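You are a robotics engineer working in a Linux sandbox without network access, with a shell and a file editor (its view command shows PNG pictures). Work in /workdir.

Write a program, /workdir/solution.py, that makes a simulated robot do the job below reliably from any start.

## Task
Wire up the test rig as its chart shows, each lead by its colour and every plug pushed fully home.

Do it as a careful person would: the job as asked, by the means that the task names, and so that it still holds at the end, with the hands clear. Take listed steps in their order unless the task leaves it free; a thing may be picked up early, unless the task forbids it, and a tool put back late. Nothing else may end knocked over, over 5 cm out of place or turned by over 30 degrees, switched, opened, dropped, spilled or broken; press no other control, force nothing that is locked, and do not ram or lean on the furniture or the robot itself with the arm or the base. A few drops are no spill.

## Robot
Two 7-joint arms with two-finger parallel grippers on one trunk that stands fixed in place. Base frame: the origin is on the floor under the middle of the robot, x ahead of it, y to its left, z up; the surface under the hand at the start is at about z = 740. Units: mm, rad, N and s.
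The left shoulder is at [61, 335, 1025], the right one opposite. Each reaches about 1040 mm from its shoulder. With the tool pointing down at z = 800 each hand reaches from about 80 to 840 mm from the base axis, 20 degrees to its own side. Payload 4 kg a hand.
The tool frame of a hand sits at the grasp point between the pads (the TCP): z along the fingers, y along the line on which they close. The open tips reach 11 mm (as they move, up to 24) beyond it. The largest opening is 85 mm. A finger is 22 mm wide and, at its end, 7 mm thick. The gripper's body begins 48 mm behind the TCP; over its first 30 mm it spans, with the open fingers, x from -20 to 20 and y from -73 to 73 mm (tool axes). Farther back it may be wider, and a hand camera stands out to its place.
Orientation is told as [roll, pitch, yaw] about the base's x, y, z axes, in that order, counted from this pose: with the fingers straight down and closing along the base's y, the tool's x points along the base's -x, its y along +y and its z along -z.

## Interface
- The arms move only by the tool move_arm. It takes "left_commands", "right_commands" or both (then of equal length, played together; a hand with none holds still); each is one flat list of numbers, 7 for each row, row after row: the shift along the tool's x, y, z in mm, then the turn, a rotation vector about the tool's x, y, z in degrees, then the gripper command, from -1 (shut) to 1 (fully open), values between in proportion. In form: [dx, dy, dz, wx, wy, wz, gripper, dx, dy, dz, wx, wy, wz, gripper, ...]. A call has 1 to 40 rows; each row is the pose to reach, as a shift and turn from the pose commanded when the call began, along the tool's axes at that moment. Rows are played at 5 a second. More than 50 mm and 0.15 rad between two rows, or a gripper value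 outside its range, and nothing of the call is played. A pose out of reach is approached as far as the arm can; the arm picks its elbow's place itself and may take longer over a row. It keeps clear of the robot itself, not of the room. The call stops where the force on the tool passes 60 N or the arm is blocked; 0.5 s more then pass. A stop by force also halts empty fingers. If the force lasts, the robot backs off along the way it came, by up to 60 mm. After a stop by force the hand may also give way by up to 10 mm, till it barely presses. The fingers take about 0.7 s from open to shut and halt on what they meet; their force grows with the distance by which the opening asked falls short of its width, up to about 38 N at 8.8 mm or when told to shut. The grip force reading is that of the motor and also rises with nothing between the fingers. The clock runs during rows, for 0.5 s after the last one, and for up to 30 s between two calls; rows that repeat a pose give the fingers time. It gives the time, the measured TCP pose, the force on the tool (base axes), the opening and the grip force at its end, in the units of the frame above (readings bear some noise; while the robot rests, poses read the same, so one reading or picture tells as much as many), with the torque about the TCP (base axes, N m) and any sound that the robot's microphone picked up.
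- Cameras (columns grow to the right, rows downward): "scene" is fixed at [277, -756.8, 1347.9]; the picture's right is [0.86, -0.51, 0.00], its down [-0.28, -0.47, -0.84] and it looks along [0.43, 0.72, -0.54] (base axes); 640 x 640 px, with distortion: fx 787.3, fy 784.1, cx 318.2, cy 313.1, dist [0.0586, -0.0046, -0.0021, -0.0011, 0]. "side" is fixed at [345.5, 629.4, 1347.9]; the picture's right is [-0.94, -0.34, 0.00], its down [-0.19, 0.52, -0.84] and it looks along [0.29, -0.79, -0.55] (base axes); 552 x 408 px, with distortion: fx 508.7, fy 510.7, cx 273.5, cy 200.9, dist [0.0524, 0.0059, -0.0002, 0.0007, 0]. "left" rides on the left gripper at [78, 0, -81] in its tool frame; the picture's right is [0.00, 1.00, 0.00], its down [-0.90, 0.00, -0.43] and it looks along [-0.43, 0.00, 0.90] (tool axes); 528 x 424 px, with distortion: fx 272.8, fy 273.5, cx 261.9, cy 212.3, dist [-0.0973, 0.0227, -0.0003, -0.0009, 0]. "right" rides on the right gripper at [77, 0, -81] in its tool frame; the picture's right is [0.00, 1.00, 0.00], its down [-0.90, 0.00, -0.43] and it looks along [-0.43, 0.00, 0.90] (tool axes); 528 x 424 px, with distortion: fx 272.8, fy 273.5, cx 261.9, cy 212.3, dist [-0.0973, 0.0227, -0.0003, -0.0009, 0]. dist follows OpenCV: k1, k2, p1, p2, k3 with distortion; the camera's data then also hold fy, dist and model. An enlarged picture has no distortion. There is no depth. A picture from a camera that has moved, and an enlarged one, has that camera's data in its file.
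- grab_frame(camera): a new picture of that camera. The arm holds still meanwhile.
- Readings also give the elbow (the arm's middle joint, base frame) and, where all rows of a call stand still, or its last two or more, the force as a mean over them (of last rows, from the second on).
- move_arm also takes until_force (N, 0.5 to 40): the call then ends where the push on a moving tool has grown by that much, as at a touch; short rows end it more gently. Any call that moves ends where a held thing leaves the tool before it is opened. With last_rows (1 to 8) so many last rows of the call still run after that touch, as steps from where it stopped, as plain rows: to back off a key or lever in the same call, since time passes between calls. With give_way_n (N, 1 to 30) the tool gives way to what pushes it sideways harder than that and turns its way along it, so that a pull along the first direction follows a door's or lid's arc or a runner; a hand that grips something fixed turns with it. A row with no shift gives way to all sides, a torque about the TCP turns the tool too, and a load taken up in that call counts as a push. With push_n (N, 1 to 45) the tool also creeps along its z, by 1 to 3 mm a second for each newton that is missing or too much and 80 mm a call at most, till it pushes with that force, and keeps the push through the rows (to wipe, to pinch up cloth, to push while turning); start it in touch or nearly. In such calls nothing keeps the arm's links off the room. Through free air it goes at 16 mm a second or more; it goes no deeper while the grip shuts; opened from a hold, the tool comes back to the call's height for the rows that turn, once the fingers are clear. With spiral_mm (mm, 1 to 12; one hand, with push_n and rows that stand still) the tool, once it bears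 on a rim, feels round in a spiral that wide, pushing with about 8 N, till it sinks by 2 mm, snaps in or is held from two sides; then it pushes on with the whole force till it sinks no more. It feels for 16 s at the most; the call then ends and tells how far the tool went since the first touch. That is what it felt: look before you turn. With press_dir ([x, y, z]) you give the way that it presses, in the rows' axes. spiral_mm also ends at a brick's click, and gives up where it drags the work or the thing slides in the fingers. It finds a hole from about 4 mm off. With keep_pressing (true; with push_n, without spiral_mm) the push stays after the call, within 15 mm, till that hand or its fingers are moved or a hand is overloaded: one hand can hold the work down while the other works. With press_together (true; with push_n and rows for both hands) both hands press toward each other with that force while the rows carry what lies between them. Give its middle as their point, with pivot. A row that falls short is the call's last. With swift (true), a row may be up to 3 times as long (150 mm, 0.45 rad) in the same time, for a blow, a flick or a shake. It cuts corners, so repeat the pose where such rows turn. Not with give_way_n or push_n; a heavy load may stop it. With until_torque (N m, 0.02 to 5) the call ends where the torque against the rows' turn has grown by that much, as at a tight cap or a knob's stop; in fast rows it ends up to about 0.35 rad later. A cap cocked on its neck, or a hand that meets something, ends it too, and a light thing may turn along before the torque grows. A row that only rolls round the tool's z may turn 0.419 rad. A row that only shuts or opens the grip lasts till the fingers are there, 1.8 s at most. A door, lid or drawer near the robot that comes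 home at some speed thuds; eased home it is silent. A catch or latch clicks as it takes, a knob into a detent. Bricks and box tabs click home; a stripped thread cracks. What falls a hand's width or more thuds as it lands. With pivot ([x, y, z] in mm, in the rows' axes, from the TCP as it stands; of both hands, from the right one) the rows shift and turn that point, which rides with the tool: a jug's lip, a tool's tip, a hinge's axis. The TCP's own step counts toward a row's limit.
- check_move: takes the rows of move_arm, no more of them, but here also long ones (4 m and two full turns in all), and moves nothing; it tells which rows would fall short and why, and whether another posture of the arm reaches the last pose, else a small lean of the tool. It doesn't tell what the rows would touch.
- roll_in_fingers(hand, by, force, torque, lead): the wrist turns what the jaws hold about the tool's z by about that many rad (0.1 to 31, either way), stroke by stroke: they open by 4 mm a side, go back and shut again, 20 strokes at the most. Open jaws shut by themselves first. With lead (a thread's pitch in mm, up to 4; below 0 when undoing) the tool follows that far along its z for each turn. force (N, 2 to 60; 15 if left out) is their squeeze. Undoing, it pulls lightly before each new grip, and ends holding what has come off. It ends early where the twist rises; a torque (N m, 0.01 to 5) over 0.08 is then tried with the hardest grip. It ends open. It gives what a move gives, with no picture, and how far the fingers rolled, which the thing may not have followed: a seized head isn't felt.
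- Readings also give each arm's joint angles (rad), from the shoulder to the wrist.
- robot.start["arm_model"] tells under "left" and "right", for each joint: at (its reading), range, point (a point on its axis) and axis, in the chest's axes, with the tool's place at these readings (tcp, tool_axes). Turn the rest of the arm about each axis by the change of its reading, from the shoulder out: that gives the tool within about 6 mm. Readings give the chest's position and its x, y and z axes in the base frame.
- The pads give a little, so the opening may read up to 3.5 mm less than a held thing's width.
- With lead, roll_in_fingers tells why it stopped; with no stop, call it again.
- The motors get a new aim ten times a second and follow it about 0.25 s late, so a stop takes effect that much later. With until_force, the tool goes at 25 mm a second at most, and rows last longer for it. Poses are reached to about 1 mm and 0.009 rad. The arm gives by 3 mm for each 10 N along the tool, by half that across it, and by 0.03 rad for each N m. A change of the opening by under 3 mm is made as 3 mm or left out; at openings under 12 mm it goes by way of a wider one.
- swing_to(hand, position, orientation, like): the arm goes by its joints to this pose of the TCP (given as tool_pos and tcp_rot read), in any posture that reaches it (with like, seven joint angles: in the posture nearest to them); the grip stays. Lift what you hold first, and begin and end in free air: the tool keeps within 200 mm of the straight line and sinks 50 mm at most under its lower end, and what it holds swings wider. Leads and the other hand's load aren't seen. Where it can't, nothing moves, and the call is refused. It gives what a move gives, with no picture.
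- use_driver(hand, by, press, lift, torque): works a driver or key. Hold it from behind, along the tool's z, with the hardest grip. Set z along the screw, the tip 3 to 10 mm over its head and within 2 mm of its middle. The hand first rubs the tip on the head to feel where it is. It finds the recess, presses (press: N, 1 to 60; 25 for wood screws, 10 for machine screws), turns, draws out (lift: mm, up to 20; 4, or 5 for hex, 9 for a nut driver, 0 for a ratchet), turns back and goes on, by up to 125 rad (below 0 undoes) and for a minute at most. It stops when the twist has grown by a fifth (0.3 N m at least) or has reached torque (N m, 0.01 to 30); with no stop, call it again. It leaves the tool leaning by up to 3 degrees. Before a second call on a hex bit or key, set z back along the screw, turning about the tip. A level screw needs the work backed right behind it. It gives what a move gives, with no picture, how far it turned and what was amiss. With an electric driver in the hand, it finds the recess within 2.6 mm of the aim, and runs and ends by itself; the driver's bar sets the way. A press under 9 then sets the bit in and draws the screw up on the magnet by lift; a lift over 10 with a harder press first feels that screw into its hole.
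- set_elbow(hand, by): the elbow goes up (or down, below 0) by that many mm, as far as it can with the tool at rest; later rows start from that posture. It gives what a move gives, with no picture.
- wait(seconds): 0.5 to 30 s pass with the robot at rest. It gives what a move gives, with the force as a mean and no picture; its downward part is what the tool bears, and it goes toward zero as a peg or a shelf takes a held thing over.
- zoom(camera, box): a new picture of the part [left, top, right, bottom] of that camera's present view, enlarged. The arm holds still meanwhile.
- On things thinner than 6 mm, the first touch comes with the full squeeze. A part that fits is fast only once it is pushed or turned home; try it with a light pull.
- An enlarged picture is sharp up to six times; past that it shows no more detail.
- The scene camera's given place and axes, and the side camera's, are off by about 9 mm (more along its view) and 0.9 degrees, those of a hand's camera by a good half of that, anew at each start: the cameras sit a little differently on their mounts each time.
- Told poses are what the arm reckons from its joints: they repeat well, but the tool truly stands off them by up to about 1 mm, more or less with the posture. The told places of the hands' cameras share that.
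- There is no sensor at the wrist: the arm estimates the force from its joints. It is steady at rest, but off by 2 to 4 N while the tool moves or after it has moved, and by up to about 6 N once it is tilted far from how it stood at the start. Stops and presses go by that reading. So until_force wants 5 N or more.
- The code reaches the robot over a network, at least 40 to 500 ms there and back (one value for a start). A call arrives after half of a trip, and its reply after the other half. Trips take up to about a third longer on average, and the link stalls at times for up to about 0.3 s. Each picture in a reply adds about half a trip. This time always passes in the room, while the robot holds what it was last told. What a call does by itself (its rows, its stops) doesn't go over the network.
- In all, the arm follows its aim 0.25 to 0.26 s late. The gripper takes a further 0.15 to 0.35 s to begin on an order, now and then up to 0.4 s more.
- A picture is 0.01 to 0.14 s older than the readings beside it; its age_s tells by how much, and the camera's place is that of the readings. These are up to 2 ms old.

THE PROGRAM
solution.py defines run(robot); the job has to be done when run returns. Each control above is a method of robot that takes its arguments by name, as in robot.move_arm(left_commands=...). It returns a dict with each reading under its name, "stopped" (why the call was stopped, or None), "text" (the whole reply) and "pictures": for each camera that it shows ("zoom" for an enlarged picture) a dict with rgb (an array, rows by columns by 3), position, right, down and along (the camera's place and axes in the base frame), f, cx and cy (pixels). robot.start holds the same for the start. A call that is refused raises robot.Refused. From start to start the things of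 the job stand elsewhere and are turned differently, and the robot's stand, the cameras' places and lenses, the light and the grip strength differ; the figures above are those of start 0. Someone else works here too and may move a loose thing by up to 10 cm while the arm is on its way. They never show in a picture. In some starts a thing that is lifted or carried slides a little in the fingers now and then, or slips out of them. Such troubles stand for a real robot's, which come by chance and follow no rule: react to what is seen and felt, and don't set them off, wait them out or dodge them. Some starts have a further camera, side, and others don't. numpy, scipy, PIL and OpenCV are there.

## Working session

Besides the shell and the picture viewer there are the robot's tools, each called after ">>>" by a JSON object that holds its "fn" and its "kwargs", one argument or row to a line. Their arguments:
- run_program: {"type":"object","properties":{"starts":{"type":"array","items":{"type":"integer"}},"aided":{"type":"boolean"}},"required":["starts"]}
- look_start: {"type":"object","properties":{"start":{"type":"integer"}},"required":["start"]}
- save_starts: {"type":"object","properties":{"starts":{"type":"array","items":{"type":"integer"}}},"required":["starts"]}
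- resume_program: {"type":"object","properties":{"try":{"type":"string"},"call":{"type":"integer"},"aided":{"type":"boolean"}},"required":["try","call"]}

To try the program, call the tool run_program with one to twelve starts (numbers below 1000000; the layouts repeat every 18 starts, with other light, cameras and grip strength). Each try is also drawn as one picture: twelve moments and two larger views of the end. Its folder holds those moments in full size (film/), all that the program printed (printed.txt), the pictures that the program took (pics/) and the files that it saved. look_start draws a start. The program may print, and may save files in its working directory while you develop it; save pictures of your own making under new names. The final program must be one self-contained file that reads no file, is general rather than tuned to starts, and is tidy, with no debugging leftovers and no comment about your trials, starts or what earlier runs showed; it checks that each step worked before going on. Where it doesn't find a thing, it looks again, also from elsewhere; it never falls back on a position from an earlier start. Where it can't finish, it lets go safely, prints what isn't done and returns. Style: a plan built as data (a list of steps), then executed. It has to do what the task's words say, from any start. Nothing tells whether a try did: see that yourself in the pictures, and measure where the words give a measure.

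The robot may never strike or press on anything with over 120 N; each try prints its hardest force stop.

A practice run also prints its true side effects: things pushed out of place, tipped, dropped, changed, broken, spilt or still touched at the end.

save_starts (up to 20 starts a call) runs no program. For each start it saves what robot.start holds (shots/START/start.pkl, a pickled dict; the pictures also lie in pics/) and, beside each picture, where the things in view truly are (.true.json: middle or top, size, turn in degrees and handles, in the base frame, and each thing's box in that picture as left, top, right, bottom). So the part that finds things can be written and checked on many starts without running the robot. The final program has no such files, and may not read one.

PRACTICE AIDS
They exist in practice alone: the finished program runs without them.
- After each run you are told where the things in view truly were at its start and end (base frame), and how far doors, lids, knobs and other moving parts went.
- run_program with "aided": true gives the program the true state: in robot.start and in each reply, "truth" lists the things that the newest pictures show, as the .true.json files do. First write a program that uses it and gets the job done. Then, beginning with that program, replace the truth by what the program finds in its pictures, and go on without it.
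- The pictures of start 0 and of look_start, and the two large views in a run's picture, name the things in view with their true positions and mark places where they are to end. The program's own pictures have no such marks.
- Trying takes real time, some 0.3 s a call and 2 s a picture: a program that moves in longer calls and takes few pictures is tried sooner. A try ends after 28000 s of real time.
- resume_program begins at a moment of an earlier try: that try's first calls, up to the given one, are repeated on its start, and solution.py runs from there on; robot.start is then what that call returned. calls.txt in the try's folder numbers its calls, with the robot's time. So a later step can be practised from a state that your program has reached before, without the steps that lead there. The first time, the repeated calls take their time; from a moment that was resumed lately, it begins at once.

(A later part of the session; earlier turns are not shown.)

```bash
cd /workdir; sed -n 1,300p src/g_job.py
```

```text
# --------------------------------------------------------------------------
# The steps of the job
# --------------------------------------------------------------------------

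PATIENCE = 3  # failures of one step, after which its lead is taken anew
GIVE_UP = 12  # failures with one lead


class Lead:
    """A lead, its two sockets by the hand that serves each, and how far it has come."""

    def __init__(self, colour, ends):
        self.colour = colour
        self.kind = FLAT if ends[0] in SLOTS else ROUND
        self.sockets = dict(zip(HANDS, sorted(ends, key=lambda name: -SOCKETS[name][1])))
        self.seen_at = None  # where it last lay
        self.by_cord = None  # the hand that holds its cord
        self.off_middle = 0.0  # how far from its middle the cord is held
        self.held = {}  # by hand: the plug's pose in the tool's frame
        self.home = set()  # the hands whose plugs are fully in
        self.loose = set()  # the hands whose plugs stand in their sockets, but not fully in
        self.afresh = False  # whether it is to be put down and taken anew
        self.in_the_way = False  # whether it is to be taken off another lead
        self.laid_down = False

    def in_hand(self):
        return bool(self.held or self.by_cord)


class Job:
    def __init__(self, robot):
        self.arms = Arms(robot)
        self.rig = self.chart = self.table = None
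        self.wide = []  # the views in which the board was found
        self.leads = []
        self.step = None  # the step under way
        self.failures = Counter()  # by step
        self.upset = False  # whether a step has just failed
        self.surveyed = self.inspected = self.clear = False

    @property
    def retry(self):
        """How often the step under way has failed."""
        return self.failures[self.step]

    def socket(self, name):
        return self.rig @ pose(None, SOCKETS[name])

    def free_sockets(self):
        taken = [lead.sockets[hand] for lead in self.leads for hand in lead.home | lead.loose]
        return [name for name in SOCKETS if name not in taken]

    def room(self):
        return Room(self.rig, self.chart, [lead.sockets.values() for lead in self.leads if len(lead.home) == 2])

    def travel(self, goals, rest=0):
        """Take hands to poses by a way that is high over the table."""
        arms = self.arms
        arms.move({hand: raised(arms.commanded[hand]) for hand in goals},
                  {hand: raised(goal) for hand, goal in goals.items()}, goals, step=45, rest=rest)

    def stand_clear(self):
        self.travel({hand: rest_pose(hand) for hand in HANDS})
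        self.clear = True

    # ---- looking around

    def overview(self, shift=(0, 0, 0)):
        for hand in HANDS:
            if not self.arms.in_posture(hand):
                self.arms.move({hand: raised(self.arms.commanded[hand])})
                self.arms.swing(hand, overview_pose(hand, (-60, 60, 0)))
        self.travel({hand: overview_pose(hand, shift) for hand in HANDS}, rest=1)
        return [self.arms.look(hand) for hand in HANDS]

    def survey_rig(self):
        """Find the board, then measure the sockets from several sides with both cameras."""
        for shift in ((0, 0, 0), (70, -40, 30), (-40, 60, 40)):
            self.wide = self.overview(shift)
            rig = find_board(self.wide)
            if rig is not None:
                break
        else:
            raise Trouble("the rig is not in sight")
        spots = {"left": carry(rig, [0, 165, 0]), "right": carry(rig, [0, -95, 10])}
        points = carry(rig, list(SOCKETS.values()))
        points, yaw, views = {"left": points[3:], "right": points[:7]}, heading(rig[:3, 0]), []
        doubt = 23.0 + 7 * self.retry
        for turns, lean, far in (((30, 25), 8, 250), ((-25, -30), 8, 250), ((-35, 35), 38, 230), ((0, 0), 38, 250)):
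            far += 15 * self.retry + 40 * (self.rig is not None)
            self.arms.move({hand: tool_seeing(aim(yaw + change, lean), spots[hand], far)
                            for hand, change in zip(HANDS, turns)}, step=45, rest=1)
            views += [self.arms.zoom(hand, points[hand], doubt - 1) for hand in HANDS]
        self.rig = fit_rig(views, rig, doubt, self.free_sockets(), calibrate=self.rig is None)
        self.surveyed = True

    def read_wiring(self):
        place = np.array([-80, 20, 240]) + self.retry * np.array([12, -10, -8])
        self.arms.move({hand: pose(aim(0, 46), carry(self.rig, place + [0, SIDE[hand] * 140, 0])) for hand in HANDS},
                       step=45, rest=1)
        views = [self.arms.look(hand) for hand in HANDS]
        self.chart = find_chart(views, self.rig)
        leads = [Lead(colour, ends) for colour, ends in read_chart(views, self.chart).items()]
        self.leads = sorted(leads, key=lambda lead: (
            lead.kind.flat, SOCKETS[lead.sockets["right"]][1], -SOCKETS[lead.sockets["right"]][0]))
        self.map_table(self.wide + views)
        for lead in self.leads:
            print("%s: %s to %s" % (lead.colour, lead.sockets["right"], lead.sockets["left"]))

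    def map_table(self, views):
        self.table = TableMap(views, self.rig, self.chart, (640, -30), (340, 520))

    def look_down(self, place, roll=0):
        """An enlarged view of a place on the table, or None if it is out of reach."""
        hand = "left" if place[1] > self.rig[1, 3] + 20 else "right"
        tools = [tool_seeing(aim(0, lean, roll), place, 250) for lean in ((24, 10, 34, 0) if roll else (10, 22, 34, 0))]
        tool = next((tool for tool in tools if within_reach(hand, tool)), None)
        if tool is None:
            return None
        self.arms.opening.update({hand: 24.0 for hand in HANDS})
        self.travel(alone_at(hand, tool), rest=1)
        return self.arms.zoom(hand, place, 140)

    def look_at_lead(self, lead, place):
        """Look closely, and again if only a part shows. Returns the lead's line and the map, or None."""
        for last in (False, False, True):
            view = self.look_down(place)
            table = view and TableMap([view], self.rig, self.chart, place[:2], (220, 220))
            line = view and table.trace(lead.colour)
            if line is None:
                return None
            least = 0.4 if last and self.retry else 0.85
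            if least < len(line) / LEAD_LENGTH < 1.45 and view.holds(view.project(line), 10).all():
                if on_board(self.rig, line).any() or self.retry:
                    views = [self.look_down(line.mean(0), roll) for roll in (20, -20)]
                    line = true_line(line, view.eye, [other for other in views if other], lead.colour)
                return line, table
            place = line.mean(0)
        return None

    def find_lead(self, lead):
        for shift in (None, (0, 0, 0), (60, 110, 0), (-60, -40, 30)):
            if shift is not None:
                self.map_table(self.overview(shift))
            places = [lead.seen_at] if shift is None and lead.seen_at is not None else self.table.hints(lead.colour)
            for place in places:
                found = self.look_at_lead(lead, place)
                if found:
                    lead.seen_at = found[0].mean(0)
                    return found
        raise Trouble("the %s lead is not in sight" % lead.colour)

    # ---- getting a plug into each hand

    def choose_pinch(self, lead, line, table):
        """The hand and the tool's pose with which to pinch a lying cord."""
        others = {other: table.points(other.colour) for other in self.leads if other is not lead and not other.home}
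        grips = cord_grips(line, np.vstack([np.zeros((0, 3)), *others.values()]), self.room())
        for other, points in others.items():
            near = (np.linalg.norm(points - line[len(line) // 2], axis=1) < 30).sum() > 5
            if near and not (other.laid_down or lead.in_the_way) and (not grips or grips[0][0] > 0.6 * CROWDED):
                other.in_the_way = True
                raise Trouble("the %s lead is in the way of the %s one" % (other.colour, lead.colour))
        for _, hand, down, lead.off_middle in grips[4 * (self.retry // 2):][:16]:
            if self.arms.reaches(hand, raised(down), down):
                return hand, down
        raise Trouble("the %s lead lies where it can't be gripped" % lead.colour)

    def pinch(self, hand, tool):
        """Shut the fingers on a cord; where they hardly feel it, again a little farther along. Returns the width."""
        arms = self.arms
        for along in (0, 4, -4):
            if along:
                arms.grip(hand, 14)
                arms.play({hand: [shifted(tool, 8 * UP)] * 2})
            arms.play({hand: [shifted(tool, along * np.cross(tool[:3, 1], UP))] * 2})
            if arms.grip(hand, 0) > 0.5:
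                break
        return arms.width(hand)

    def pick_up(self, lead):
        """Pinch the cord at its bend and lift it, so that both plugs hang free."""
        arms = self.arms
        line, table = self.find_lead(lead)
        hand, down = self.choose_pinch(lead, line, table)
        spot = carry(down, PAD_CORNER)
        self.travel(alone_at(hand, shifted(down, 55 * UP)), rest=1)
        shift = cord_shift(arms.zoom(hand, spot, 50), lead.colour, line[np.linalg.norm(line - spot, axis=1) < 45])
        if shift is None:
            raise Trouble("the %s lead is no longer where it was" % lead.colour)
        down = shifted(down, shift)
        arms.move({hand: shifted(down, 14 * UP)}, step=25)
        arms.play(arms.tracks([{hand: shifted(down, 3 * UP)}, {hand: shifted(down, -5 * UP)}], 2), until_force=5)
        height = carry(arms.tool(hand), PAD_CORNER)[2] - spot[2]
        if height > 3.5:
            raise Trouble("the fingers met something over the %s cord" % lead.colour)
        width = self.pinch(hand, shifted(arms.commanded[hand], -UP * np.clip(height + 3.2, 0, 5.0)))
        if abs(width - lead.kind.pinched) > 2.0 or width < SHUT:
            raise Trouble("the fingers did not get the %s cord" % lead.colour)
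        lead.by_cord = hand
        to_plugs = unit((line[0] + line[-1]) / 2 - spot) * [1, 1, 0]
        start = arms.commanded[hand]
        lifted = shifted(start, 80 * to_plugs + (250 + lead.off_middle) * UP)
        arms.move({hand: shifted(start, 50 * to_plugs + 100 * UP)}, {hand: lifted}, step=30)
        arms.move({hand: shifted(between(lifted, self.hang_pose(lead), 0.4), 60 * UP)})

    def hang_pose(self, lead):
        hand = lead.by_cord
        yaw = inward(hand, 40)
        height = (124 if lead.kind.flat else 132) + max(0, lead.off_middle - 10)
        return tool_at(aim(yaw, 30, inward(hand, 20)), HUB + turn("z", yaw) @ [-15, 0, height])

    def other_side(self, hand):
        """A turn that shows a hand another side of the hanging lead after each failure."""
        return about(HUB, inward(hand, 35 * (self.retry % PATIENCE)))

    def spot_plug(self, lead, hand, guess, lean, choose):
        """Look for a hanging plug near a guess, from several places if need be."""
        for back, aside, reach in ((75, 0, 60), (110, 35, 100), (110, -25, 100)):
            tool = backed(guess @ pose(None, [0, SIDE[hand] * aside, 0]) @ grip_on(lead.kind, lean), back)
            self.arms.move({hand: tool}, rest=1)
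            view = self.arms.zoom(hand, carry(guess, [0, 0, 8]), reach)
            plug = choose(find_plugs(view, lead.colour, lead.kind, guess, reach))
            if plug is not None:
                return plug
        raise Trouble("no %s plug hangs in sight" % lead.colour)

    def choose_grip(self, lead, hand, plug, yaw, lean, swivels):
        """The best way to take a hanging plug: a turn of the other hand about it, and the tool's pose then."""
        arms, holder, ways = self.arms, OTHER[hand], []
        for swivel in swivels:
            turned = about(plug[:3, 3], inward(hand, swivel))
            ways += [(cost + 0.3 * angle_between(tool, arms.commanded[hand]) + (swivel != 0) * (18 + abs(swivel) / 7),
                      swivel, turned, tool) for cost, tool in plug_grips(hand, lead.kind, turned @ plug, yaw, lean)]
        ways = [(swivel, turned, tool) for cost, swivel, turned, tool in sorted(ways, key=lambda way: way[0])[:250]
                if within_reach(hand, backed(tool, 40)) and hands_gap(tool, turned @ arms.commanded[holder]) > 4]
        for swivel, turned, tool in ways[:2] + ways[2:120:8]:
            if arms.reaches(hand, backed(tool, 40), tool) and (
                    not swivel or arms.reaches(holder, turned @ arms.commanded[holder])):
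                return turned if swivel else None, tool
        raise Trouble("the %s plug hangs where it can't be taken" % lead.colour)

    def take(self, lead, hand, guess, lean, choose):
        """Close in on a hanging plug, looking again till it hangs still in front of the fingers, and grip it."""
        arms, kind, holder, yaw = self.arms, lead.kind, OTHER[hand], heading(guess[:3, 0])
        plug, moved, swivels = self.spot_plug(lead, hand, guess, lean, choose), np.inf, (0, 30, 55, 80, 105, 125, -20)
        for _ in range(9):
            turned, grip = self.choose_grip(lead, hand, plug, yaw, lean, swivels)
            if turned is not None:
                arms.move({hand: backed(arms.commanded[hand], 30)}, {holder: turned @ arms.commanded[holder]},
                          step=25, rest=8)
                plug, moved, swivels = turned @ plug, np.inf, (0, 25, -25)
            front = in_front(grip, plug)
            aside = np.linalg.norm((inverse(front) @ arms.commanded[hand])[:2, 3])
            if aside < 5.0 and moved < 3.0:
                break
            arms.move(*[{hand: backed(front, back)} for back in ((70, 40) if aside > 20 else (40,))], step=25, rest=1)
            view = arms.zoom(hand, carry(plug, [0, 0, 6]), 32)
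            facing = pose(upright(heading(-grip[:3, 0]), plug[:3, 2]), plug[:3, 3])
            again = min(find_plugs(view, lead.colour, kind, facing, 25),
                        default=None, key=lambda found: np.linalg.norm(found[:3, 3] - plug[:3, 3]))
            if again is None:
                plug, moved = self.spot_plug(lead, hand, guess, lean, choose), np.inf
            else:
                plug, moved = again, np.linalg.norm(np.cross(again[:3, 3] - plug[:3, 3], unit(plug[:3, 3] - view.eye)))
        else:
            raise Trouble("the %s plug does not come to rest" % lead.colour)
        arms.move({hand: backed(front, 20)}, {hand: front}, {hand: grip}, step=12, rest=1)
        if abs(arms.grip(hand, 0) - kind.width) > 1.3:
            self.let_go(hand)
            raise Trouble("the fingers did not get the %s plug" % lead.colour)
        lead.held[hand] = squared(inverse(arms.tool(hand)) @ plug)

    def let_go(self, hand, opening=OPEN):
        self.arms.grip(hand, opening)
        self.arms.move({hand: backed(self.arms.commanded[hand], 45)}, step=15)

    def take_first(self, lead):
        """The free hand takes the plug that hangs farther from the hand that holds the cord."""
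        holder, hand = lead.by_cord, OTHER[lead.by_cord]
        guess = pose(upright(inward(hand, 45)), HUB)
        far = turn("z", inward(holder, 45))[:, 0] - UP * (lead.off_middle > 15) * 2
        self.arms.opening[hand] = OPEN
        hang = self.other_side(hand) @ self.hang_pose(lead)
        self.arms.move({holder: hang, hand: backed(guess @ grip_on(lead.kind), 75)}, rest=6)
        self.take(lead, hand, guess, 50, lambda plugs: max(plugs, key=lambda plug: plug[:3, 3] @ far, default=None))
        lead.by_cord = None
        self.let_go(holder)

    def take_second(self, lead):
        """The other plug now hangs from the first: below it if the cord is thin, beside it if it is stiff."""
        arms, (holder,) = self.arms, lead.held
        hand = OTHER[holder]
        if lead.kind.flat:
            hold = self.other_side(hand) @ tool_at(aim(0, 8, inward(holder, 20)), HUB + [0, SIDE[holder] * 20, 75])
            guess, lean = pose(upright(inward(hand, 17)), HUB + [12, 0, -108]), 49
        else:
            toward, tilt = -turn("z", inward(hand, 45))[:, 0], (0, 0.55, -0.25)[self.retry % PATIENCE]
            hold = pose(upright(inward(holder, 45), UP + tilt * toward), HUB) @ inverse(lead.held[holder])
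            guess = pose(upright(inward(hand, 52), UP + 0.22 * toward), HUB + (45 + 40 * tilt) * toward - 58 * UP)
```

```bash
cd /workdir; sed -n 300,580p src/g_job.py
```

```text
            guess = pose(upright(inward(hand, 52), UP + 0.22 * toward), HUB + (45 + 40 * tilt) * toward - 58 * UP)
            lean = 45
        arms.opening[hand] = OPEN
        near = backed(guess @ grip_on(lead.kind, lean), 75)
        tight = passing_gap(arms.commanded, {**arms.commanded, hand: near}) < 10
        aside = shifted(arms.commanded[hand], [-40, SIDE[hand] * 110, -40]) if tight else near
        arms.move({hand: aside}, {holder: hold, hand: near}, rest=4)
        corner = carry(hold, PAD_CORNER)
        self.take(lead, hand, guess, lean, lambda plugs: min(
            (plug for plug in plugs if np.linalg.norm(plug[:3, 3] - corner) > 28),
            key=lambda plug: np.linalg.norm((plug - guess)[:3, 3]), default=None))

    def grips_plug(self, lead, hand):
        return abs(self.arms.width(hand) - lead.kind.width) < 1.8

    def fit_held(self, lead, hand, views, shifts, degrees):
        """The pose in the room of the plug in a hand, or None if the views do not agree on one."""
        if not all(self.grips_plug(lead, holder) for holder in lead.held):
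            raise Trouble("a %s plug has slipped from the fingers" % lead.colour)
        expected = self.arms.tool(hand) @ squared(lead.held[hand])
        prior, fits = near_to(expected, shifts, degrees), []
        for ahead, up, tilt in ((0, 0, 0), (0, -5, 0), (4, 0, -12), (-4, 0, 12), (0, 5, 0), (5, -4, 0), (-5, -4, 0)):
            fits.append(fit_plug(views, lead.colour, lead.kind, expected @ pose(turn("y", tilt), [ahead, 0, up]), prior))
            if all(agree.sum() > max(25, 0.6 * len(agree)) for agree in fits[-1][1]):
                break
        plug, agreement = max(fits, key=lambda fit: sum(np.sqrt(agree.sum()) for agree in fit[1]))
        if all(wrong_way_round(view, lead.colour, lead.kind, plug) for view in views):
            return None
        return plug if all(agree.sum() > max(12, 0.3 * len(agree)) for agree in agreement) else None

    def measure_plugs(self, lead):
        """Hold the plugs side by side, and see with both cameras how each sits in its fingers."""
        arms = self.arms
        places = {hand: pose(upright(inward(hand, 42)), HUB + [0, SIDE[hand] * 55, -15]) for hand in HANDS}
        arms.move({hand: places[hand] @ inverse(lead.held[hand]) for hand in HANDS}, step=30, rest=1)
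        for hand in HANDS:
            views = [arms.zoom(eye, carry(places[hand], [0, 0, 5]), 26) for eye in HANDS]
            plug = self.fit_held(lead, hand, views, (8, 0.7, 8), (1.5, 15, 2))
            if plug is None or not holds_well(lead.kind, inverse(arms.tool(hand)) @ plug):
                del lead.held[hand]
                self.let_go(hand)
                raise Trouble("the %s plug sits badly in the %s hand" % (lead.colour, hand))
            lead.held[hand] = inverse(arms.tool(hand)) @ plug

    # ---- plugging in

    def seat_of(self, lead, hand):
        """The pose of a hand's plug when it is home."""
        yaw = 0 if lead.kind.flat else inward(hand, 30 if hand == "right" else 25)
        return self.socket(lead.sockets[hand]) @ pose(turn("z", yaw))

    def over_socket(self, lead, hand, height):
        """The tool pose that has the plug's tip at a height over its socket."""
        return shifted(self.seat_of(lead, hand), UP * (height + lead.kind.nose)) @ inverse(lead.held[hand])

    def socket_views(self, name):
        """A view from each hand, each shifted so that the socket lies just where it is seen."""
        point = self.socket(name)[:3, 3]
        views = {hand: self.arms.zoom(hand, point + 16 * UP, 27) for hand in HANDS}
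        for view in views.values():
            for pixel in find_rings(view, self.rig, 4.5, [name], 0.42 if name in SLOTS else 0.6).values():
                view.centre = view.centre + pixel - view.project(point)
        return views

    def check_rig(self, lead):
        """Make sure that the rig has not been moved."""
        points = [self.socket(name)[:3, 3] for name in lead.sockets.values()]
        if not any(find_rings(self.arms.zoom(hand, points, 25), self.rig, 4.5, self.free_sockets()) for hand in HANDS):
            self.surveyed = False
            raise Trouble("the rig is no longer where it was")

    def bring_over(self, lead, hand):
        """Bring a plug over its socket, and the other hand to where it sees that from the side."""
        arms, other = self.arms, OTHER[hand]
        hover, socket = self.over_socket(lead, hand, 6), self.socket(lead.sockets[hand])
        if other in lead.held:
            beside = socket @ pose(turn("z", inward(other, (39 if lead.kind.flat else 33) + 7 * (self.retry % 2))),
                                   [-40, 135, 60] if lead.kind.flat else [-20, 105, 55])
            watch = beside @ inverse(lead.held[other])
            arms.move({hand: shifted(hover, [-30, 0, 100]), other: shifted(watch, [-30, 0, 70])}, step=35, rest=1)
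            self.check_rig(lead)
            arms.move({hand: shifted(hover, 25 * UP), other: shifted(watch, 10 * UP)}, step=35)
        else:
            choices = watch_poses(other, socket[:3, 3], self.room(), hover)
            away = shifted(arms.commanded[other], [-30, SIDE[other] * 40, 30])
            watch = next((tool for tool in choices[2 * self.retry:] + choices if arms.reaches(other, away, tool)), None)
            if watch is None:
                raise Trouble("there is no place from which to see %s" % lead.sockets[hand])
            arms.move({other: away}, {hand: shifted(hover, 40 * UP), other: watch}, step=35)
        arms.move({hand: hover, other: watch}, step=15, rest=1)

    def settle(self, hand, target, point):
        """Correct a hand's pose till a point of its tool is where it should be."""
        arms = self.arms
        for _ in range(4):
            error = target @ inverse(arms.tool(hand))
            if np.linalg.norm((carry(target, point) - carry(arms.tool(hand), point))[:2]) < 0.3:
                return
            arms.play({hand: [error @ arms.commanded[hand]] * 2})

    def press(self, lead, hand):
        """Push a plug straight down, step by step, and ease off. Returns whether it snapped home."""
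        arms, tip = self.arms, carry(lead.held[hand], lead.kind.tip)
        start, asked, idle = arms.tool(hand), arms.commanded[hand], arms.force(hand)[2]
        level, arms.heard = self.socket(lead.sockets[hand])[2, 3], ""
        for _ in range(24):
            tool = arms.tool(hand)
            depth, push = level - carry(tool, tip)[2], arms.force(hand)[2] - idle
            if "snap" in arms.heard or push > (11 if depth < 2.5 else 36) or depth > lead.kind.nose + 2.5:
                break
            goal = shifted(start, UP * (carry(tool, tip)[2] - carry(start, tip)[2] - 3.0))
            if arms.play({hand: [between(arms.commanded[hand], goal @ inverse(tool) @ arms.commanded[hand], 0.8)]}):
                break
        arms.play({hand: [shifted(asked, UP * (arms.tool(hand)[2, 3] - start[2, 3]))] * 2})
        return "snap" in arms.heard

    def sight_plug(self, lead, hand):
        """See how a hovering plug stands to its socket, and put that right. Returns how far it was off."""
        arms, views = self.arms, self.socket_views(lead.sockets[hand])
        plug = self.fit_held(lead, hand, list(views.values()), (3, 1.5, 3), (1.5, 5, 2))
        if plug is None:
            plug = self.fit_held(lead, hand, [views[hand]], (0.25, 1.5, 1.0), (1.5, 0.7, 2))
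        if plug is None:
            raise Trouble("the %s plug can't be made out over %s" % (lead.colour, lead.sockets[hand]))
        lead.held[hand] = inverse(arms.tool(hand)) @ plug
        if carry(inverse(lead.held[hand]), PAD_CORNER)[2] < 0:
            lead.afresh = True
            raise Trouble("the %s plug has slid back between the fingers" % lead.colour)
        hover = self.over_socket(lead, hand, 6)
        off = np.linalg.norm((hover - arms.tool(hand))[:3, 3])
        if off > 3.5:
            arms.move({hand: hover}, step=8, rest=1)
        return off

    def plug_in(self, lead, hand):
        """Line the plug up with its socket by sight, press it home and let go. On the rim, try a little beside."""
        arms = self.arms
        self.bring_over(lead, hand)
        for nudge in ((0, 0), (1.2, 0), (-1.2, 0), (0, 1.0), (0, -1.0), (2.4, 0), (-2.4, 0)):
            if all(self.sight_plug(lead, hand) > 3.5 for _ in range(3)):
                raise Trouble("the %s plug does not stay over %s" % (lead.colour, lead.sockets[hand]))
            low = shifted(self.over_socket(lead, hand, 1.5), self.seat_of(lead, hand)[:3, :2] @ nudge)
            arms.move({hand: low}, rest=1)
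            self.settle(hand, low, carry(lead.held[hand], lead.kind.tip))
            if self.press(lead, hand):
                del lead.held[hand]
                lead.home.add(hand)
                return self.let_go(hand, lead.kind.width + 6.5)
            arms.move({hand: self.over_socket(lead, hand, 6)}, step=8, rest=1)
        raise Trouble("the %s plug does not go into %s" % (lead.colour, lead.sockets[hand]))

    def standing(self, ends, view):
        """For the plugs that a view shows in their sockets: how far each stands out more than the rest."""
        heights = {}
        for lead, hand in ends:
            seat = self.seat_of(lead, hand)
            prior = near_to(seat, (1, 1, 20), (3, 3, 3))
            fits = [fit_plug([view], lead.colour, lead.kind, shifted(seat, height * UP), prior) for height in (0, 4)]
            plug, (agree,) = max(fits, key=lambda fit: fit[1][0].sum())
            if agree.sum() > 45:
                heights[lead, hand] = plug[2, 3] - seat[2, 3]
        level = np.clip(np.median([*heights.values()] or [0]), -2.5, 2.5)
        return {end: height - level for end, height in heights.items()}

    def inspect(self):
        """Look at every plug that was pushed in, from both sides; a doubtful one again from elsewhere."""
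        doubts = {(lead, hand): [] for lead in self.leads for hand in lead.home}
        for yaw, lean in ((35, 32), (15, 40), (45, 15)):
            if not doubts:
                break
            self.travel({hand: tool_seeing(aim(inward(hand, yaw), lean), carry(self.rig, [-10, 40 + SIDE[hand] * 75, 10]),
                                           340, 22) for hand in HANDS}, rest=1)
            for kind in {lead.kind for lead, _ in doubts}:
                ends = [(lead, hand) for lead in self.leads if lead.kind is kind for hand in lead.home]
                points = [self.seat_of(*end)[:3, 3] + 10 * UP for end in ends]
                views = [self.arms.zoom(hand, points, 22) for hand in HANDS]
                seen = [self.standing(ends, view) for view in views]
                for lead, hand in [end for end in ends if end in doubts]:
                    heights = [found[lead, hand] for found in seen if (lead, hand) in found]
                    if heights and min(heights) < 1.2:
                        del doubts[lead, hand]
                    elif heights:
                        doubts[lead, hand].append("high")
                    elif any(find_rings(view, self.rig, 3.0, [lead.sockets[hand]], 0.8) for view in views):
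                        doubts[lead, hand].append("empty")
        for (lead, hand), findings in doubts.items():
            if len(findings) > 1:
                lead.home.discard(hand)
                lead.loose |= {hand} if "high" in findings else set()
            else:
                print("the %s plug snapped into %s, but can't be seen there" % (lead.colour, lead.sockets[hand]))
        if any(len(findings) > 1 for findings in doubts.values()):
            raise Trouble("not every plug is home")
        self.inspected = True

    # ---- after a setback

    def unhook(self, hand):
        """Draw a hand that has lost its plug back with the fingers down, so that the cord slides off them."""
        tool = self.arms.commanded[hand]
        ahead = unit(np.cross(tool[:3, 1], UP))
        self.arms.grip(hand, OPEN + 10)
        clear = tool_at(aim(heading(ahead)), carry(tool, PAD_CORNER) - 90 * ahead + 30 * UP)
        self.arms.move({hand: backed(tool, 20)}, {hand: clear}, step=15, rest=4)

    def take_stock(self):
        """Find out what the hands still hold, and move them out of whatever they touch."""
        arms, holders = self.arms, set()
        self.upset = False
        for lead in self.leads:
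            for hand in [hand for hand in lead.held if not self.grips_plug(lead, hand)]:
                del lead.held[hand]
                if lead.held or lead.home:
                    self.unhook(hand)
                else:
                    lead.by_cord, lead.afresh = hand, True
            lead.afresh |= bool(lead.by_cord) and arms.width(lead.by_cord) < SHUT
            holders |= {lead.by_cord, *lead.held}
        for hand in HANDS:
            low = arms.commanded[hand][2, 3] < TABLE_Z + 125
            if hand in holders and low:
                arms.move({hand: shifted(arms.commanded[hand], 25 * UP)}, step=10)
            elif hand not in holders and (low or arms.opening[hand] < 15):
                self.let_go(hand)
                self.travel({hand: rest_pose(hand)})
        if not holders - {None} and self.rig is not None and not all(map(arms.in_posture, HANDS)):
            self.overview()

    def lay_down(self, lead):
        """Put down what the hands hold of a lead: on a bare part of the table, unless one end is plugged in."""
        arms = self.arms
        for hand in list(lead.held)[0 if lead.home else 1:]:
            del lead.held[hand]
            self.let_go(hand)
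        hand = lead.by_cord or next(iter(lead.held), None)
        if hand and self.retry < PATIENCE:
            other, along = OTHER[hand], np.array([0, -SIDE[hand], 0])
            high = shifted(arms.commanded[hand], UP * max(0, 1130 - arms.commanded[hand][2, 3]))
            self.travel({other: overview_pose(other, (0, 30, 0))}, rest=1)
            table = TableMap([arms.look(other)], self.rig, self.chart, (520, 0), (160, 330))
            lead.seen_at = table.clear_spot([max(self.rig[0, 3] - 190, 450), SIDE[hand] * 20, TABLE_Z])
            yaw, drag = (0, 100) if lead.by_cord else (inward(hand, 65), 200)  # the cord trails, away from the rig
            low = tool_at(aim(yaw, 15 - abs(yaw) / 6), lead.seen_at - drag / 2 * along + 18 * UP)
            over = shifted(low, 100 * along + 330 * UP)
            arms.move({other: shifted(rest_pose(other), 100 * along)})
            if not arms.in_posture(hand):
                arms.swing(hand, over)
            arms.move({hand: high}, {hand: over}, {hand: shifted(low, drag * along + 180 * UP)}, step=35)
            arms.move({hand: shifted(low, drag / 2 * along + 0.7 * drag * UP)},
                      {hand: shifted(low, 35 * along + 55 * UP)}, step=20)
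            arms.play(arms.tracks([{hand: low}], 5), until_force=9)
        lead.held, lead.by_cord, lead.laid_down = {}, None, True
        lead.afresh = lead.in_the_way = False
        if hand:
            self.let_go(hand)

    def unplug(self, lead, hand):
        """Draw a plug out of its socket again."""
        arms, held = self.arms, inverse(grip_on(lead.kind))
        grip = shifted(self.seat_of(lead, hand), 2 * UP * (hand in lead.loose)) @ inverse(held)
        later = [other.sockets.values() for other in self.leads[self.leads.index(lead) + 1:] if len(other.home) == 2]
        if Room(self.rig, self.chart, later).gap(grip, self.seat_of(lead, hand)[2, 3] + 10) < -8:
            raise Trouble("other leads stand in the way to %s" % lead.sockets[hand])
        arms.opening[hand] = lead.kind.width + 7.5
        self.travel(alone_at(hand, backed(grip, 60)))
        arms.move({hand: backed(grip, 20)}, {hand: grip}, step=10, rest=1)
        self.settle(hand, grip, held[:3, 3])
        arms.grip(hand, 0)
        lead.home.discard(hand)
        lead.loose.discard(hand)
        if not self.grips_plug(lead, hand):
            raise Trouble("there is no %s plug in %s" % (lead.colour, lead.sockets[hand]))
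        lead.held[hand] = held
        arms.move({hand: shifted(arms.commanded[hand], 24 * UP)}, step=3)
        if not lead.home:
            arms.move({hand: shifted(arms.commanded[hand], [-30, 0, 190])}, step=25)
```

```bash
cd /workdir; cat src/e_plug.py; cat dev/lg.sh; ls runs | tail -30
```

```text
# --------------------------------------------------------------------------
# Finding and measuring a plug
# --------------------------------------------------------------------------

def solid(halves, corner, low, high, chamfer):
    """Corner points of a bar with a rounded outline and chamfered ends."""
    angles = np.radians(np.arange(5, 360, 10))
    ring = np.c_[np.cos(angles), np.sin(angles)]
    core = np.sign(ring) * np.subtract(halves, corner)
    levels = ((chamfer, low), (0, low + chamfer), (0, high - chamfer), (chamfer, high))
    return np.vstack([np.c_[core + ring * (corner - cut), np.full(len(ring), z)] for cut, z in levels])


class Kind:
    """A kind of plug. Its frame lies in the body's front, z toward the cord, y across the width."""

    def __init__(self, flat, halves, corner, length, nose_halves, nose, cord, pinched):
        self.flat, self.width, self.length, self.nose, self.cord = flat, 2 * halves[1], length, nose, cord
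        self.halves, self.pinched = halves, pinched
        self.tip = np.array([0.0, 0.0, -nose])
        self.body = solid(halves, corner, 0.0, length, 0.5)
        self.pin = solid(nose_halves, min(nose_halves), -nose, 0.5, 0.3)


ROUND = Kind(False, (5.15, 5.15), 5.15, 23.5, (2.4, 2.4), 13.0, 2.5, 3.5)
FLAT = Kind(True, (3.5, 5.5), 0.8, 19.8, (1.5, 4.0), 8.5, 1.5, 1.0)


def upright(yaw, axis=UP):
    """A plug's rotation: z along an axis, x as near to a heading as that allows."""
    y = unit(np.cross(axis, turn("z", yaw)[:, 0]))
    return np.stack([np.cross(y, unit(axis)), y, unit(axis)], 1)


def hidden(view, points, margin=0.8):
    """Which points a finger of either hand hides."""
    result = np.zeros(points.shape[:-1], bool)
    for hand, tool in view.tools.items():
        gap, back = view.widths[hand] / 2, inverse(tool)
        eye = carry(back, view.eye)
        rays = carry(back, points) - eye + 1e-9
        for low, high in (((-11, gap, -48), (11, gap + 7.5, 24)), ((-8, gap + 7, -48), (8, gap + 16, 13))):
            for side in ([1, 1, 1], [1, -1, 1]):
                first = (np.subtract(low, margin) * side - eye) / rays
                second = (np.add(high, margin) * side - eye) / rays
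                enter, leave = np.minimum(first, second).max(-1), np.maximum(first, second).min(-1)
                result |= (enter < leave) & (enter < 1) & (leave > 0)
    return result


def plug_scores(view, colour, kind, places, axis, half):
    """From 0 to 1, how much a view looks like a plug's body at each place."""
    middle = places.mean(0)
    sight = unit(middle - view.eye)
    across = unit(np.cross(axis, sight))
    bulge = 0.7 * half * min(abs(sight @ axis) / np.linalg.norm(np.cross(axis, sight)), 2.0)
    image = cv2.GaussianBlur(view.likeness(COLOURS[colour]), (0, 0), 0.9 * view.scale(middle))

    def mean(sides, heights):
        spots = grid(sides, heights).reshape(-1, 2) @ np.array([across, axis])
        return view.read(image, places[:, None] + spots).mean(1)

    along = np.linspace(2.0 - bulge, kind.length - 2.0 + bulge, 4)
    inside = mean([-0.7 * half], along) * mean([0.7 * half], along)
    beside = mean([-half - 1.8, half + 1.8], along)
    ends = mean([-0.75 * half, 0.75 * half], [-2 - bulge, kind.length + 2.5 + bulge])
    return inside * (1 - 0.6 * beside) * (1 - 0.8 * ends)


def search_plugs(view, colour, kind, guess, reach):
    """Rough poses of the plugs that stand about as guessed, within reach of it across the line of sight."""
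    sight = unit(guess[:3, 3] - view.eye)
    across = unit(np.cross(guess[:3, 2], sight))
    span = np.arange(-reach, reach + 1, 1.5 if reach < 80 else 2.0)
    ahead = guess[:3, 3] - view.eye + grid(span, span).reshape(-1, 2) @ np.array([across, np.cross(sight, across)])
    ahead = ahead[view.holds(view.project(view.eye + ahead))]
    trials = [(view.eye + ahead * factor, spin(np.radians(angle) * sight) @ guess[:3, 2], half)
              for factor in (0.82, 1.0, 1.2) + (1.45,) * (reach > 40)
              for angle in (0, -14, 14) + (-32, 32, -50, 50, -68, 68) * (reach > 40) for half in set(kind.halves)]
    scores = np.array([plug_scores(view, colour, kind, *trial) for trial in trials])
    found = []
    while scores.max() > 0.3 and len(found) < 3:
        trial, best = np.unravel_index(scores.argmax(), scores.shape)
        places, axis, _ = trials[trial]
        found.append(pose(upright(heading(guess[:3, 0]), axis), places[best]))
        gaps = ahead - ahead[best]
        scores[:, (np.abs(gaps @ across) < 9) & (np.linalg.norm(gaps, axis=1) < 20)] = 0
    return found


def outline(view, plug, shape, count):
    """Points of a solid's outline in the plug's frame, their pixels and outward normals."""
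    corners = view.project(carry(plug, shape))
    order = cv2.convexHull(corners.astype(np.float32), returnPoints=False)[:, 0]
    order = np.r_[order, order[0]]
    run = np.r_[0, np.cumsum(np.linalg.norm(np.diff(corners[order], axis=0), axis=1))]
    stops = np.linspace(0, run[-1], count, endpoint=False)
    points = np.stack([np.interp(stops, run, column) for column in shape[order].T], 1)
    pixels = view.project(carry(plug, points))
    normals = unit((np.roll(pixels, -1, 0) - np.roll(pixels, 1, 0))[:, ::-1] * [1, -1] + 1e-9)
    return points, pixels, normals * np.sign(((pixels - pixels.mean(0)) * normals).sum())


def edges_near(view, likeness, pixels, normals, scale, reach):
    """The pixels where a colour ends, sought along the normals, and their worth from 0 to 1."""
    steps = np.linspace(-reach, reach, 41)

    def profile(image, shift):
        return sample(image, pixels[:, None] + normals[:, None] * ((steps + shift) * scale)[:, None])

    near, far = max(reach / 20, 1.0 / scale), max(0.5, 2.5 / scale, reach / 4)
    change = np.linalg.norm(profile(view.tone(), near) - profile(view.tone(), -near), axis=-1)
    worth = profile(likeness, -far) * (1 - 0.7 * profile(likeness, far))
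    best = (np.sqrt(change) * worth * np.exp(-0.5 * (steps / reach) ** 2)).argmax(1)
    weights = (change ** 2 + 1e-9) * (np.abs(steps - steps[best, None]) <= 1.5 * near)
    offsets = scale * (weights * steps).sum(1) / weights.sum(1)
    return pixels + normals * offsets[:, None], (worth * ramp(change, 0.03, 0.02))[np.arange(len(best)), best]


def plug_edges(view, colour, kind, plug, reach):
    """For the points of a plug's outline that are in sight: the edges found, their normals and worth."""
    scale = view.scale(plug[:3, 3])
    body, pin = outline(view, plug, kind.body, 90), outline(view, plug, kind.pin, 40)
    root = view.project(carry(plug, box([0], [0], kind.length + np.arange(0, 10))))
    off_cord = np.linalg.norm(body[1][:, None] - root, axis=-1).min(1) > (kind.cord + 1.0) * scale
    off_body = ((pin[1][:, None] - body[1]) * body[2]).sum(-1).max(1) > 1.5 * scale
    metal = 1 - ramp(view.hsv()[..., 2], 0.4, 0.1) if kind.flat else view.likeness(BRASS)
    parts = []
    for (points, pixels, normals), likeness, free in ((body, view.likeness(COLOURS[colour]), off_cord),
                                                      (pin, metal, off_body & (reach <= 2))):
        edges, worth = edges_near(view, likeness, pixels, normals, scale, reach)
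        keep = free & view.holds(pixels, 3) & ~hidden(view, carry(plug, points))
        parts.append((points[keep], edges[keep], normals[keep], worth[keep]))
    return [np.concatenate(column) for column in zip(*parts)]


def fit_plug(views, colour, kind, plug, prior=None):
    """Fit a plug's pose to its outline. Returns it, and for each view how well each point in sight agrees.

    A prior gives further misses for a pose, in units of their spread.
    """
    for reach in (4.0, 4.0, 3.0, 2.0, 1.2, 0.8):
        found = [plug_edges(view, colour, kind, plug, reach) for view in views]

        def moved(x):
            return plug @ pose(spin(x[3:] / 20), x[:3])

        def misses(trial):
            return [((view.project(carry(trial, points)) - edges) * normals).sum(1) / view.scale(plug[:3, 3])
                    for view, (points, edges, normals, _) in zip(views, found)]

        def costs(x):
            trial = moved(x)
            off = np.concatenate(misses(trial))
            off = np.concatenate([part[3] for part in found]) * off / (1 + (off / (0.2 * reach)) ** 2) ** 0.3
            return np.r_[off / 0.25, x / 12, prior(trial) if prior else []]

        plug = moved(least_squares(costs, np.zeros(6), method="lm", max_nfev=50).x)
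    return plug, [ramp(part[3], 0.2, 0.1) * np.exp(-(miss / 0.3) ** 2) for miss, part in zip(misses(plug), found)]


def near_to(expected, shifts, degrees):
    """A prior: the spreads of a plug's shifts and turns from an expected pose, in that pose's axes."""
    back = inverse(expected)

    def prior(plug):
        gap = back @ plug
        return np.r_[gap[:3, 3] / shifts, np.degrees(spin_of(gap[:3, :3])) / degrees]
    return prior


def wrong_way_round(view, colour, kind, plug):
    """Whether a view shows the cord where the plug's nose should be."""
    beyond = box([0], [0], np.arange(3, 7))
    behind, ahead = (view.read(view.likeness(COLOURS[colour]), carry(plug, points)).mean()
                     for points in (beyond + kind.length * UP, -beyond))
    return ahead - behind > 0.5


def find_plugs(view, colour, kind, guess, reach):
    """The poses of the plugs that one view shows near a guess; their size tells how far off they are."""
    starts = [rough @ pose(turn("z", twist)) for rough in search_plugs(view, colour, kind, guess, reach)
              for twist in ((-20, 20, -68, 68) if kind.flat else (0,))]
    fits = [fit_plug([view], colour, kind, start, near_to(start, 40.0, (15.0, 10.0, 20.0))) for start in starts]
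    plugs, sights = [], []
    for plug, (agree,) in sorted(fits, key=lambda fit: -fit[1][0].sum()):
        sight = carry(plug, [0, 0, kind.length / 2]) - view.eye
        likely = (agree.sum() > max(45, 0.58 * len(agree)) and abs(unit(sight) @ plug[:3, 2]) < 0.93
                  and 0.6 < np.linalg.norm(plug[:3, 3] - view.eye) / np.linalg.norm(guess[:3, 3] - view.eye) < 1.42)
        if likely and all(np.linalg.norm(np.cross(sight, other)) > 7 for other in sights):
            reverse = pose(turn("x", 180), kind.length * UP)
            plugs.append(plug @ reverse if wrong_way_round(view, colour, kind, plug) else plug)
            sights.append(unit(sight))
    return plugs


#!/bin/sh
# lg.sh run pattern count
f=/workdir/runs/$1/log.txt; [ -f $f ] || f=/workdir/runs/$1/printed.txt
awk "/$2/{f=1} f" $f | grep -v "^\s*$" | grep -v "margins\|ring \|tip \|standing\|elbow\|pressed\|as much as was asked" | sed "s/array//g; s/  */ /g; s/'//g" | cut -c1-${4:-260} | head -$3; echo ======
025_start200
029_start1008
029_start1029
029_start1050
029_start1069
029_start1090
029_start1111
029_start1130
029_start1151
029_start1153
029_start1174
029_start1200
029_start145
030_start1090
031_start1069
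031_start1130
031_start1151
031_start1200
032_start0
032_start1069
033_start1069
033_start1130
033_start1151
033_start1200
034_start1029
034_start1069
034_start1090
034_start1111
034_start1130
034_start1200
```

```bash
cd /workdir; grep -n "pop" runs/0[23]*/log.txt | cut -c1-220 | head -30; grep -c "pop" runs/029*/calls.txt; sh dev/lg.sh 034_start1200 "c6[12][0-9]" 50 220; head -5 runs/034_start1200/calls.txt | cut -c1-200; ls runs/034_start1200 | head -20
```

```text
runs/022_start7/log.txt:297:      ! c459 ['heard: pop']
runs/031_start1130/log.txt:346:      ! c578 ['heard: pop']
runs/033_start1130/log.txt:345:      ! c418 ['heard: pop, thud']
runs/033_start1200/log.txt:462:      ! c509 ['heard: pop']
runs/034_start1069/log.txt:300:      ! c511 ['heard: pop, thud']
runs/034_start1069/log.txt:407:      ! c642 ['heard: pop']
runs/034_start1200/log.txt:444:      ! c580 ['heard: pop']
runs/034_start1200/log.txt:485:      ! c634 ['heard: pop']
runs/034_start1200/log.txt:580:      ! c755 ['heard: pop']
runs/034_start1200/log.txt:620:      ! c806 ['heard: pop']
runs/034_start1200/log.txt:640:      ! c826 ['heard: pop']
runs/034_start1200/log.txt:680:      ! c884 ['heard: pop']
runs/034_start1200/log.txt:699:      ! c899 ['heard: pop']
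runs/034_start1200/log.txt:735:      ! c953 ['heard: pop']
runs/034_start1200/log.txt:754:      ! c968 ['heard: pop']
runs/034_start1200/log.txt:841:      ! c1066 ['heard: pop']
runs/034_start1200/log.txt:879:      ! c1117 ['heard: pop']
runs/029_start1008/calls.txt:0
runs/029_start1029/calls.txt:0
runs/029_start1050/calls.txt:0
runs/029_start1069/calls.txt:0
runs/029_start1090/calls.txt:0
runs/029_start1111/calls.txt:0
runs/029_start1130/calls.txt:0
runs/029_start1151/calls.txt:0
runs/029_start1153/calls.txt:0
runs/029_start1174/calls.txt:0
runs/029_start1200/calls.txt:0
runs/029_start145/calls.txt:0
 ! c615 [heard: snap]
 grip right 17.5 -> 18.1 corner [593.4 60. 796.1]
[853 s c618 p142] plug_in purple [left] w 11.1 18.1
 held left corner [ 2.2 -1.1 6.6] lean 52.7 agree [63/90, 42/59] err None
 ! c630 [heard: snap]
 grip left 17.5 -> 18.1 corner [582.4 126.3 780.6]
[871 s c633 p144] pick_up green [] w 18.1 18.1
 ! c634 [heard: pop]
 line 280 z [742. 742. 742. 742. 742. 742. 742. 742. 742. 742.] grips [(0, l, -5, 2), (5, l, -5, 2), (6, l, 10, 4)]
 cord shift [0.5 0.5 0. ] at [782.3 335.6 742. ]
 grip left 0 -> 1.6 corner [785.7 354. 741. ]
[891 s c643 p146] take_first green [] w 1.6 24.0
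 p147 plugs [(([-8. , 20.1, -7.3]), tilt, ([-4. , 2.5, 56.8]), yaw 10, err, None), (([-3.1, -5.3, 2.3]), tilt, ([-3.7, 1.4, 56.9]), yaw 6, err, None)] true 
 choice tool z [ 51.3 62. -59.4] yaw 51
 p148 plugs [(([ 2.2, -0.1, 0.1]), tilt, ([-5.4, 1.6, 56.7]), yaw -1, err, None), (([ 0.6, 25.8, -9.4]), tilt, ([-5.3, 2.3, 56.7]), yaw 1, err, None)] true 
 choice tool z [ 51.2 64.6 -56.7] yaw 52
 grip right 0 -> 10.8 corner [ 557.7 -4.3 1018.8]
 grip left 26.0 -> 26.5 corner [ 541. 10.9 1132.4]
setback: FORCED lay down
[906 s c652 p148] take_stock [] w 26.5 10.8
[906 s c652 p148] lay_down green [] w 26.5 10.8
 grip right 26.0 -> 25.9 corner [ 452.1 -119.4 759.6]
[925 s c660 p149] pick_up green [] w 26.5 25.9
 line 276 z [742. 742. 742. 742. 742. 742. 742. 742. 742. 742.] grips [(12, r, -54, 16), (13, r, -67, 10), (14, r, -80, 4)]
 cord shift [-0.5 -2. 0. ] at [396.3 -50.4 742. ]
 grip right 0 -> 1.6 corner [388.2 -57.7 740. ]
[945 s c670 p151] take_first green [] w 23.2 1.1
 p152 plugs [(([-10. , -4.9, -12.3]), tilt, ([-3.2, -5.6, 56.6]), yaw -6, err, None), (([-5.1, 8.8, 42.6]), tilt, ([ 8.6, 42.9, 36.5]), yaw -6, err, None)] true 
 choice tool z [ 54.5 -58.1 -60.5] yaw -51
 p153 plugs [(([ 1. , 0.4, -0.1]), tilt, ([-3.6, -6.2, 56.6]), yaw 6, err, None)] true 
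 choice tool z [ 54.1 -60.9 -58. ] yaw -52
 grip left 0 -> 10.8 corner [ 544.9 2.9 1004.2]
 grip right 26.0 -> 26.5 corner [ 544.4 -8.9 1139.7]
[963 s c680 p153] take_second green [] w 10.8 26.5
 p154 plugs [(([-4.5, 41.1, -4.1]), tilt, ([-1.3, 40.2, 40.4]), yaw 8, err, None)] true 
 choice tool z [ 79.7 -2.6 -60.3] yaw 29
 p155 plugs [(([-4.2, 2.6, 2. ]), tilt, ([42.6, 28.4, 25. ]), yaw -52, err, None)] true 
 choice tool z [ 61.6 -57. -54.5] yaw -4
 p156 plugs [(([-0. , -1.2, -0.4]), tilt, ([ 2.5, 50.2, 26.9]), yaw -1, err, None)] true 
 choice tool z [ 68.2 -51.9 -51.5] yaw -4
 p157 plugs [(([-0.5, 0.7, 0.3]), tilt, ([ 7.2, 49.6, 27.1]), yaw -7, err, None)] true 
 choice tool z [ 69.9 -50. -51.1] yaw -3
 grip right 0 -> 11.1 corner [545.9 41.1 904.6]
[984 s c691 p157] measure_plugs green [] w 10.8 11.1
 DETOUR
 held left corner [0.9 0.1 6.5] lean 55.8 agree [54/71, 41/63] err None
 held right corner [-2.4 0.3 4.5] lean 55.7 agree [39/62, 45/58] err None
[989 s c696 p161] plug_in green [right] w 11.1 11.1
 held right corner [-3.2 -0.6 3.9] lean 59.7 agree [27/53, 37/56] err None
 held right corner [-2.9 -0.6 4.3] lean 58.8 agree [27/52, 37/58] err None
======
1 2.7 s set_elbow
2 4.3 s set_elbow
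3 6.1 s move_arm
4 6.3 s grab_frame
5 6.7 s grab_frame
001__surveyrig_left.pkl
002__surveyrig_right.pkl
003__surveyrig_left.pkl
004__surveyrig_right.pkl
005__surveyrig_left.pkl
006__surveyrig_right.pkl
007__surveyrig_left.pkl
008__surveyrig_right.pkl
009__surveyrig_left.pkl
010__surveyrig_right.pkl
011__readwiring_left.pkl
012__readwiring_right.pkl
013_blue_pickup_right.pkl
014_blue_pickup_right.pkl
015_blue_takefirst_left.pkl
016_blue_takefirst_left.pkl
017_blue_laydown_right.pkl
018_blue_pickup_right.pkl
019_blue_pickup_right.pkl
020_blue_pickup_left.pkl
```

```bash
cd /workdir; cat src/z_peek.py; sed -n 626,640p runs/034_start1200/calls.txt; sed -n 436,448p runs/034_start1200/log.txt | cut -c1-200; sed -n 338,348p runs/031_start1130/log.txt | cut -c1-200;  sed -n 335,347p runs/033_start1130/log.txt | cut -c1-200; sed -n 292,302p runs/034_start1069/log.txt | cut -c1-200
```

```text
def run(robot):
    arms = Arms(robot)
    for hand in HANDS:
        print(hand, arms.tool(hand).round(2), arms.width(hand))
    for cam in ("scene", "side", "left", "right"):
        try:
            robot.grab_frame(camera=cam)
        except Exception as e:
            print(e)
    arms.zoom("right", carry(arms.tool("right"), [10, 0, 20]), 50)
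    for cam in ("scene", "side"):
        try:
            p = robot.grab_frame(camera=cam)["pictures"][cam]
            d = carry(arms.tool("right"), [0, 0, 20]) - np.array(p["position"])
            u = p["cx"] + p["f"] * (d @ p["right"]) / (d @ p["along"]); v = p["cy"] + p["f"] * (d @ p["down"]) / (d @ p["along"])
            H, W = p["rgb"].shape[:2]
            u = np.clip(u, 80, W - 80); v = np.clip(v, 80, H - 80)
            robot.zoom(camera=cam, box=[int(u - 80), int(v - 80), int(u + 80), int(v + 80)])
        except Exception as e:
            print(e)
    corner = carry(arms.tool("right"), PAD_CORNER)
    arms.opening["left"] = 26
    arms.move({"left": tool_seeing(aim(-50, 50), corner - 20 * UP, 260, 15)}, rest=2)
    arms.zoom("left", corner, 100)
626 799.9 s move_arm
627 803.4 s set_elbow
628 805.5 s set_elbow
629 809.7 s move_arm
630 811.3 s set_elbow
631 812.5 s move_arm
632 812.7 s zoom
633 814.5 s check_move
634 816.4 s move_arm
635 816.7 s zoom
636 817.5 s check_move
637 817.7 s check_move
638 821.0 s move_arm
639 823.4 s move_arm
640 823.6 s zoom
setback: the purple plug has slid back between the fingers
[775 s c569 p131] take_stock  [] w 10.8 18.1
    margins [((0.18, 4), 1189), ((0.54, 4), 1280)]
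[778 s c570 p131] lay_down purple [] w 10.8 18.1
    grip left 26.0 -> 25.9 corner [577.4 126.4 814.8]
    margins [((0.1, 4), 1217), ((0.54, 4), 1280)]
[782 s c572 p131] unplug purple ['right'] w 25.9 18.1
    grip right 0 -> 11.1 corner [593.1  59.5 796.1]
      ! c580 ['heard: pop']
    margins [((0.02, 7), 1441), ((0.67, 2), 1240)]
[800 s c581 p131] take_second purple [] w 25.9 11.1
    elbow left 1440.9 -> 1296.9 [ 0.2 -0.1 -0.2] [-0.8  0.9 -1.9  1.9  1.1  1.4  2.2]
    elbow right 1357.1 -> 1238.0 [-0.1  0.3  0.4] [ 0.3  1.1 -1.6  1.6  1.9  1.8  1.3]
    ring left [array([0.4, 0.3])]
    ring right [array([-1.4, -0.6])]
    held right corner [ 0.5 -1.4  6.8] lean 51.7 agree ['42/62', '56/87'] err None
      ! c575 ['heard: snap']
        tip [ 0.5  0.1 -4.4] rot [-0.3  0.3  0.3] F [-1.   4.3 14.6] cmd [-2.  -1.2 -5.4] 11.2
        tip [ 0.3  0.1 -8.8] rot [-0.2  0.2  0.3] F [0.9 4.1 3.6] cmd [-2.5 -1.7 -5.8] 11.2
    pressed True 12
    grip right 17.5 -> 16.8 corner [579.7   8.5 781. ]
      ! c578 ['heard: pop']
    margins [((0.13, 4), 1233), ((0.2, 6), 1128)]
[865 s c578 p148] plug_in green ['left'] w 11.2 17.9
    matches = {name: np.maximum(ring_match(view, rig, name, shifts), 0) * allowed for name in names}
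                     ~~~~~~~~~~~~~~~~~~~~~~~~~~~~~~~~~~~~~~~~~~~~~~~~~~~^~~~~~~~~
ValueError: operands could not be broadcast together with shapes (2,2) (0,0) 
setback: operands could not be broadcast together with shapes (2,2) (0,0) 
[612 s c414 p101] take_stock  [] w 10.9 17.1
    margins [((0.27, 6), 1143), ((0.41, 4), 1155)]
[614 s c415 p101] lay_down purple [] w 10.9 17.1
    grip left 26.0 -> 26.0 corner [572.7 -23.5 818.3]
    margins [((0.3, 6), 1167), ((0.41, 4), 1156)]
[617 s c417 p101] unplug purple ['right'] w 26.0 17.1
      ! c418 ['heard: pop, thud']
    grip right 0 -> 0.0 corner [593.5 -90.  796.2]
setback: there is no purple plug in controller RX
    held left corner [-2.6  0.4  5. ] lean 52.3 agree ['41/59', '26/37'] err None
      ! c507 ['heard: snap']
        tip [ 0.6 -0.2 -4.2] rot [0.4 0.  0.2] F [-0.9  0.9 10.8] cmd [-0.5  0.4 -3.5] 11.3
        tip [ 0.3 -0.4 -8.7] rot [ 0.2 -0.  -0.2] F [-0.7  0.5  4.9] cmd [-0.7  0.5 -3.8] 11.3
    pressed True 11
    grip left 17.5 -> 18.0 corner [578.4  25.3 778.6]
    margins [((0.17, 6), 1109), ((0.4, 4), 1251)]
[659 s c510 p137] pick_up green [] w 18.0 17.5
      ! c511 ['heard: pop, thud']
    line 277 z [742. 742. 742. 742. 742. 742. 742. 742. 742. 742.] grips [(0, 'l', 12, 2), (5, 'l', 12, 2), (6, 'l', 28, 4)]
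    cord shift [0.5 0.5 0. ] at [633.4 284.9 742. ]
```

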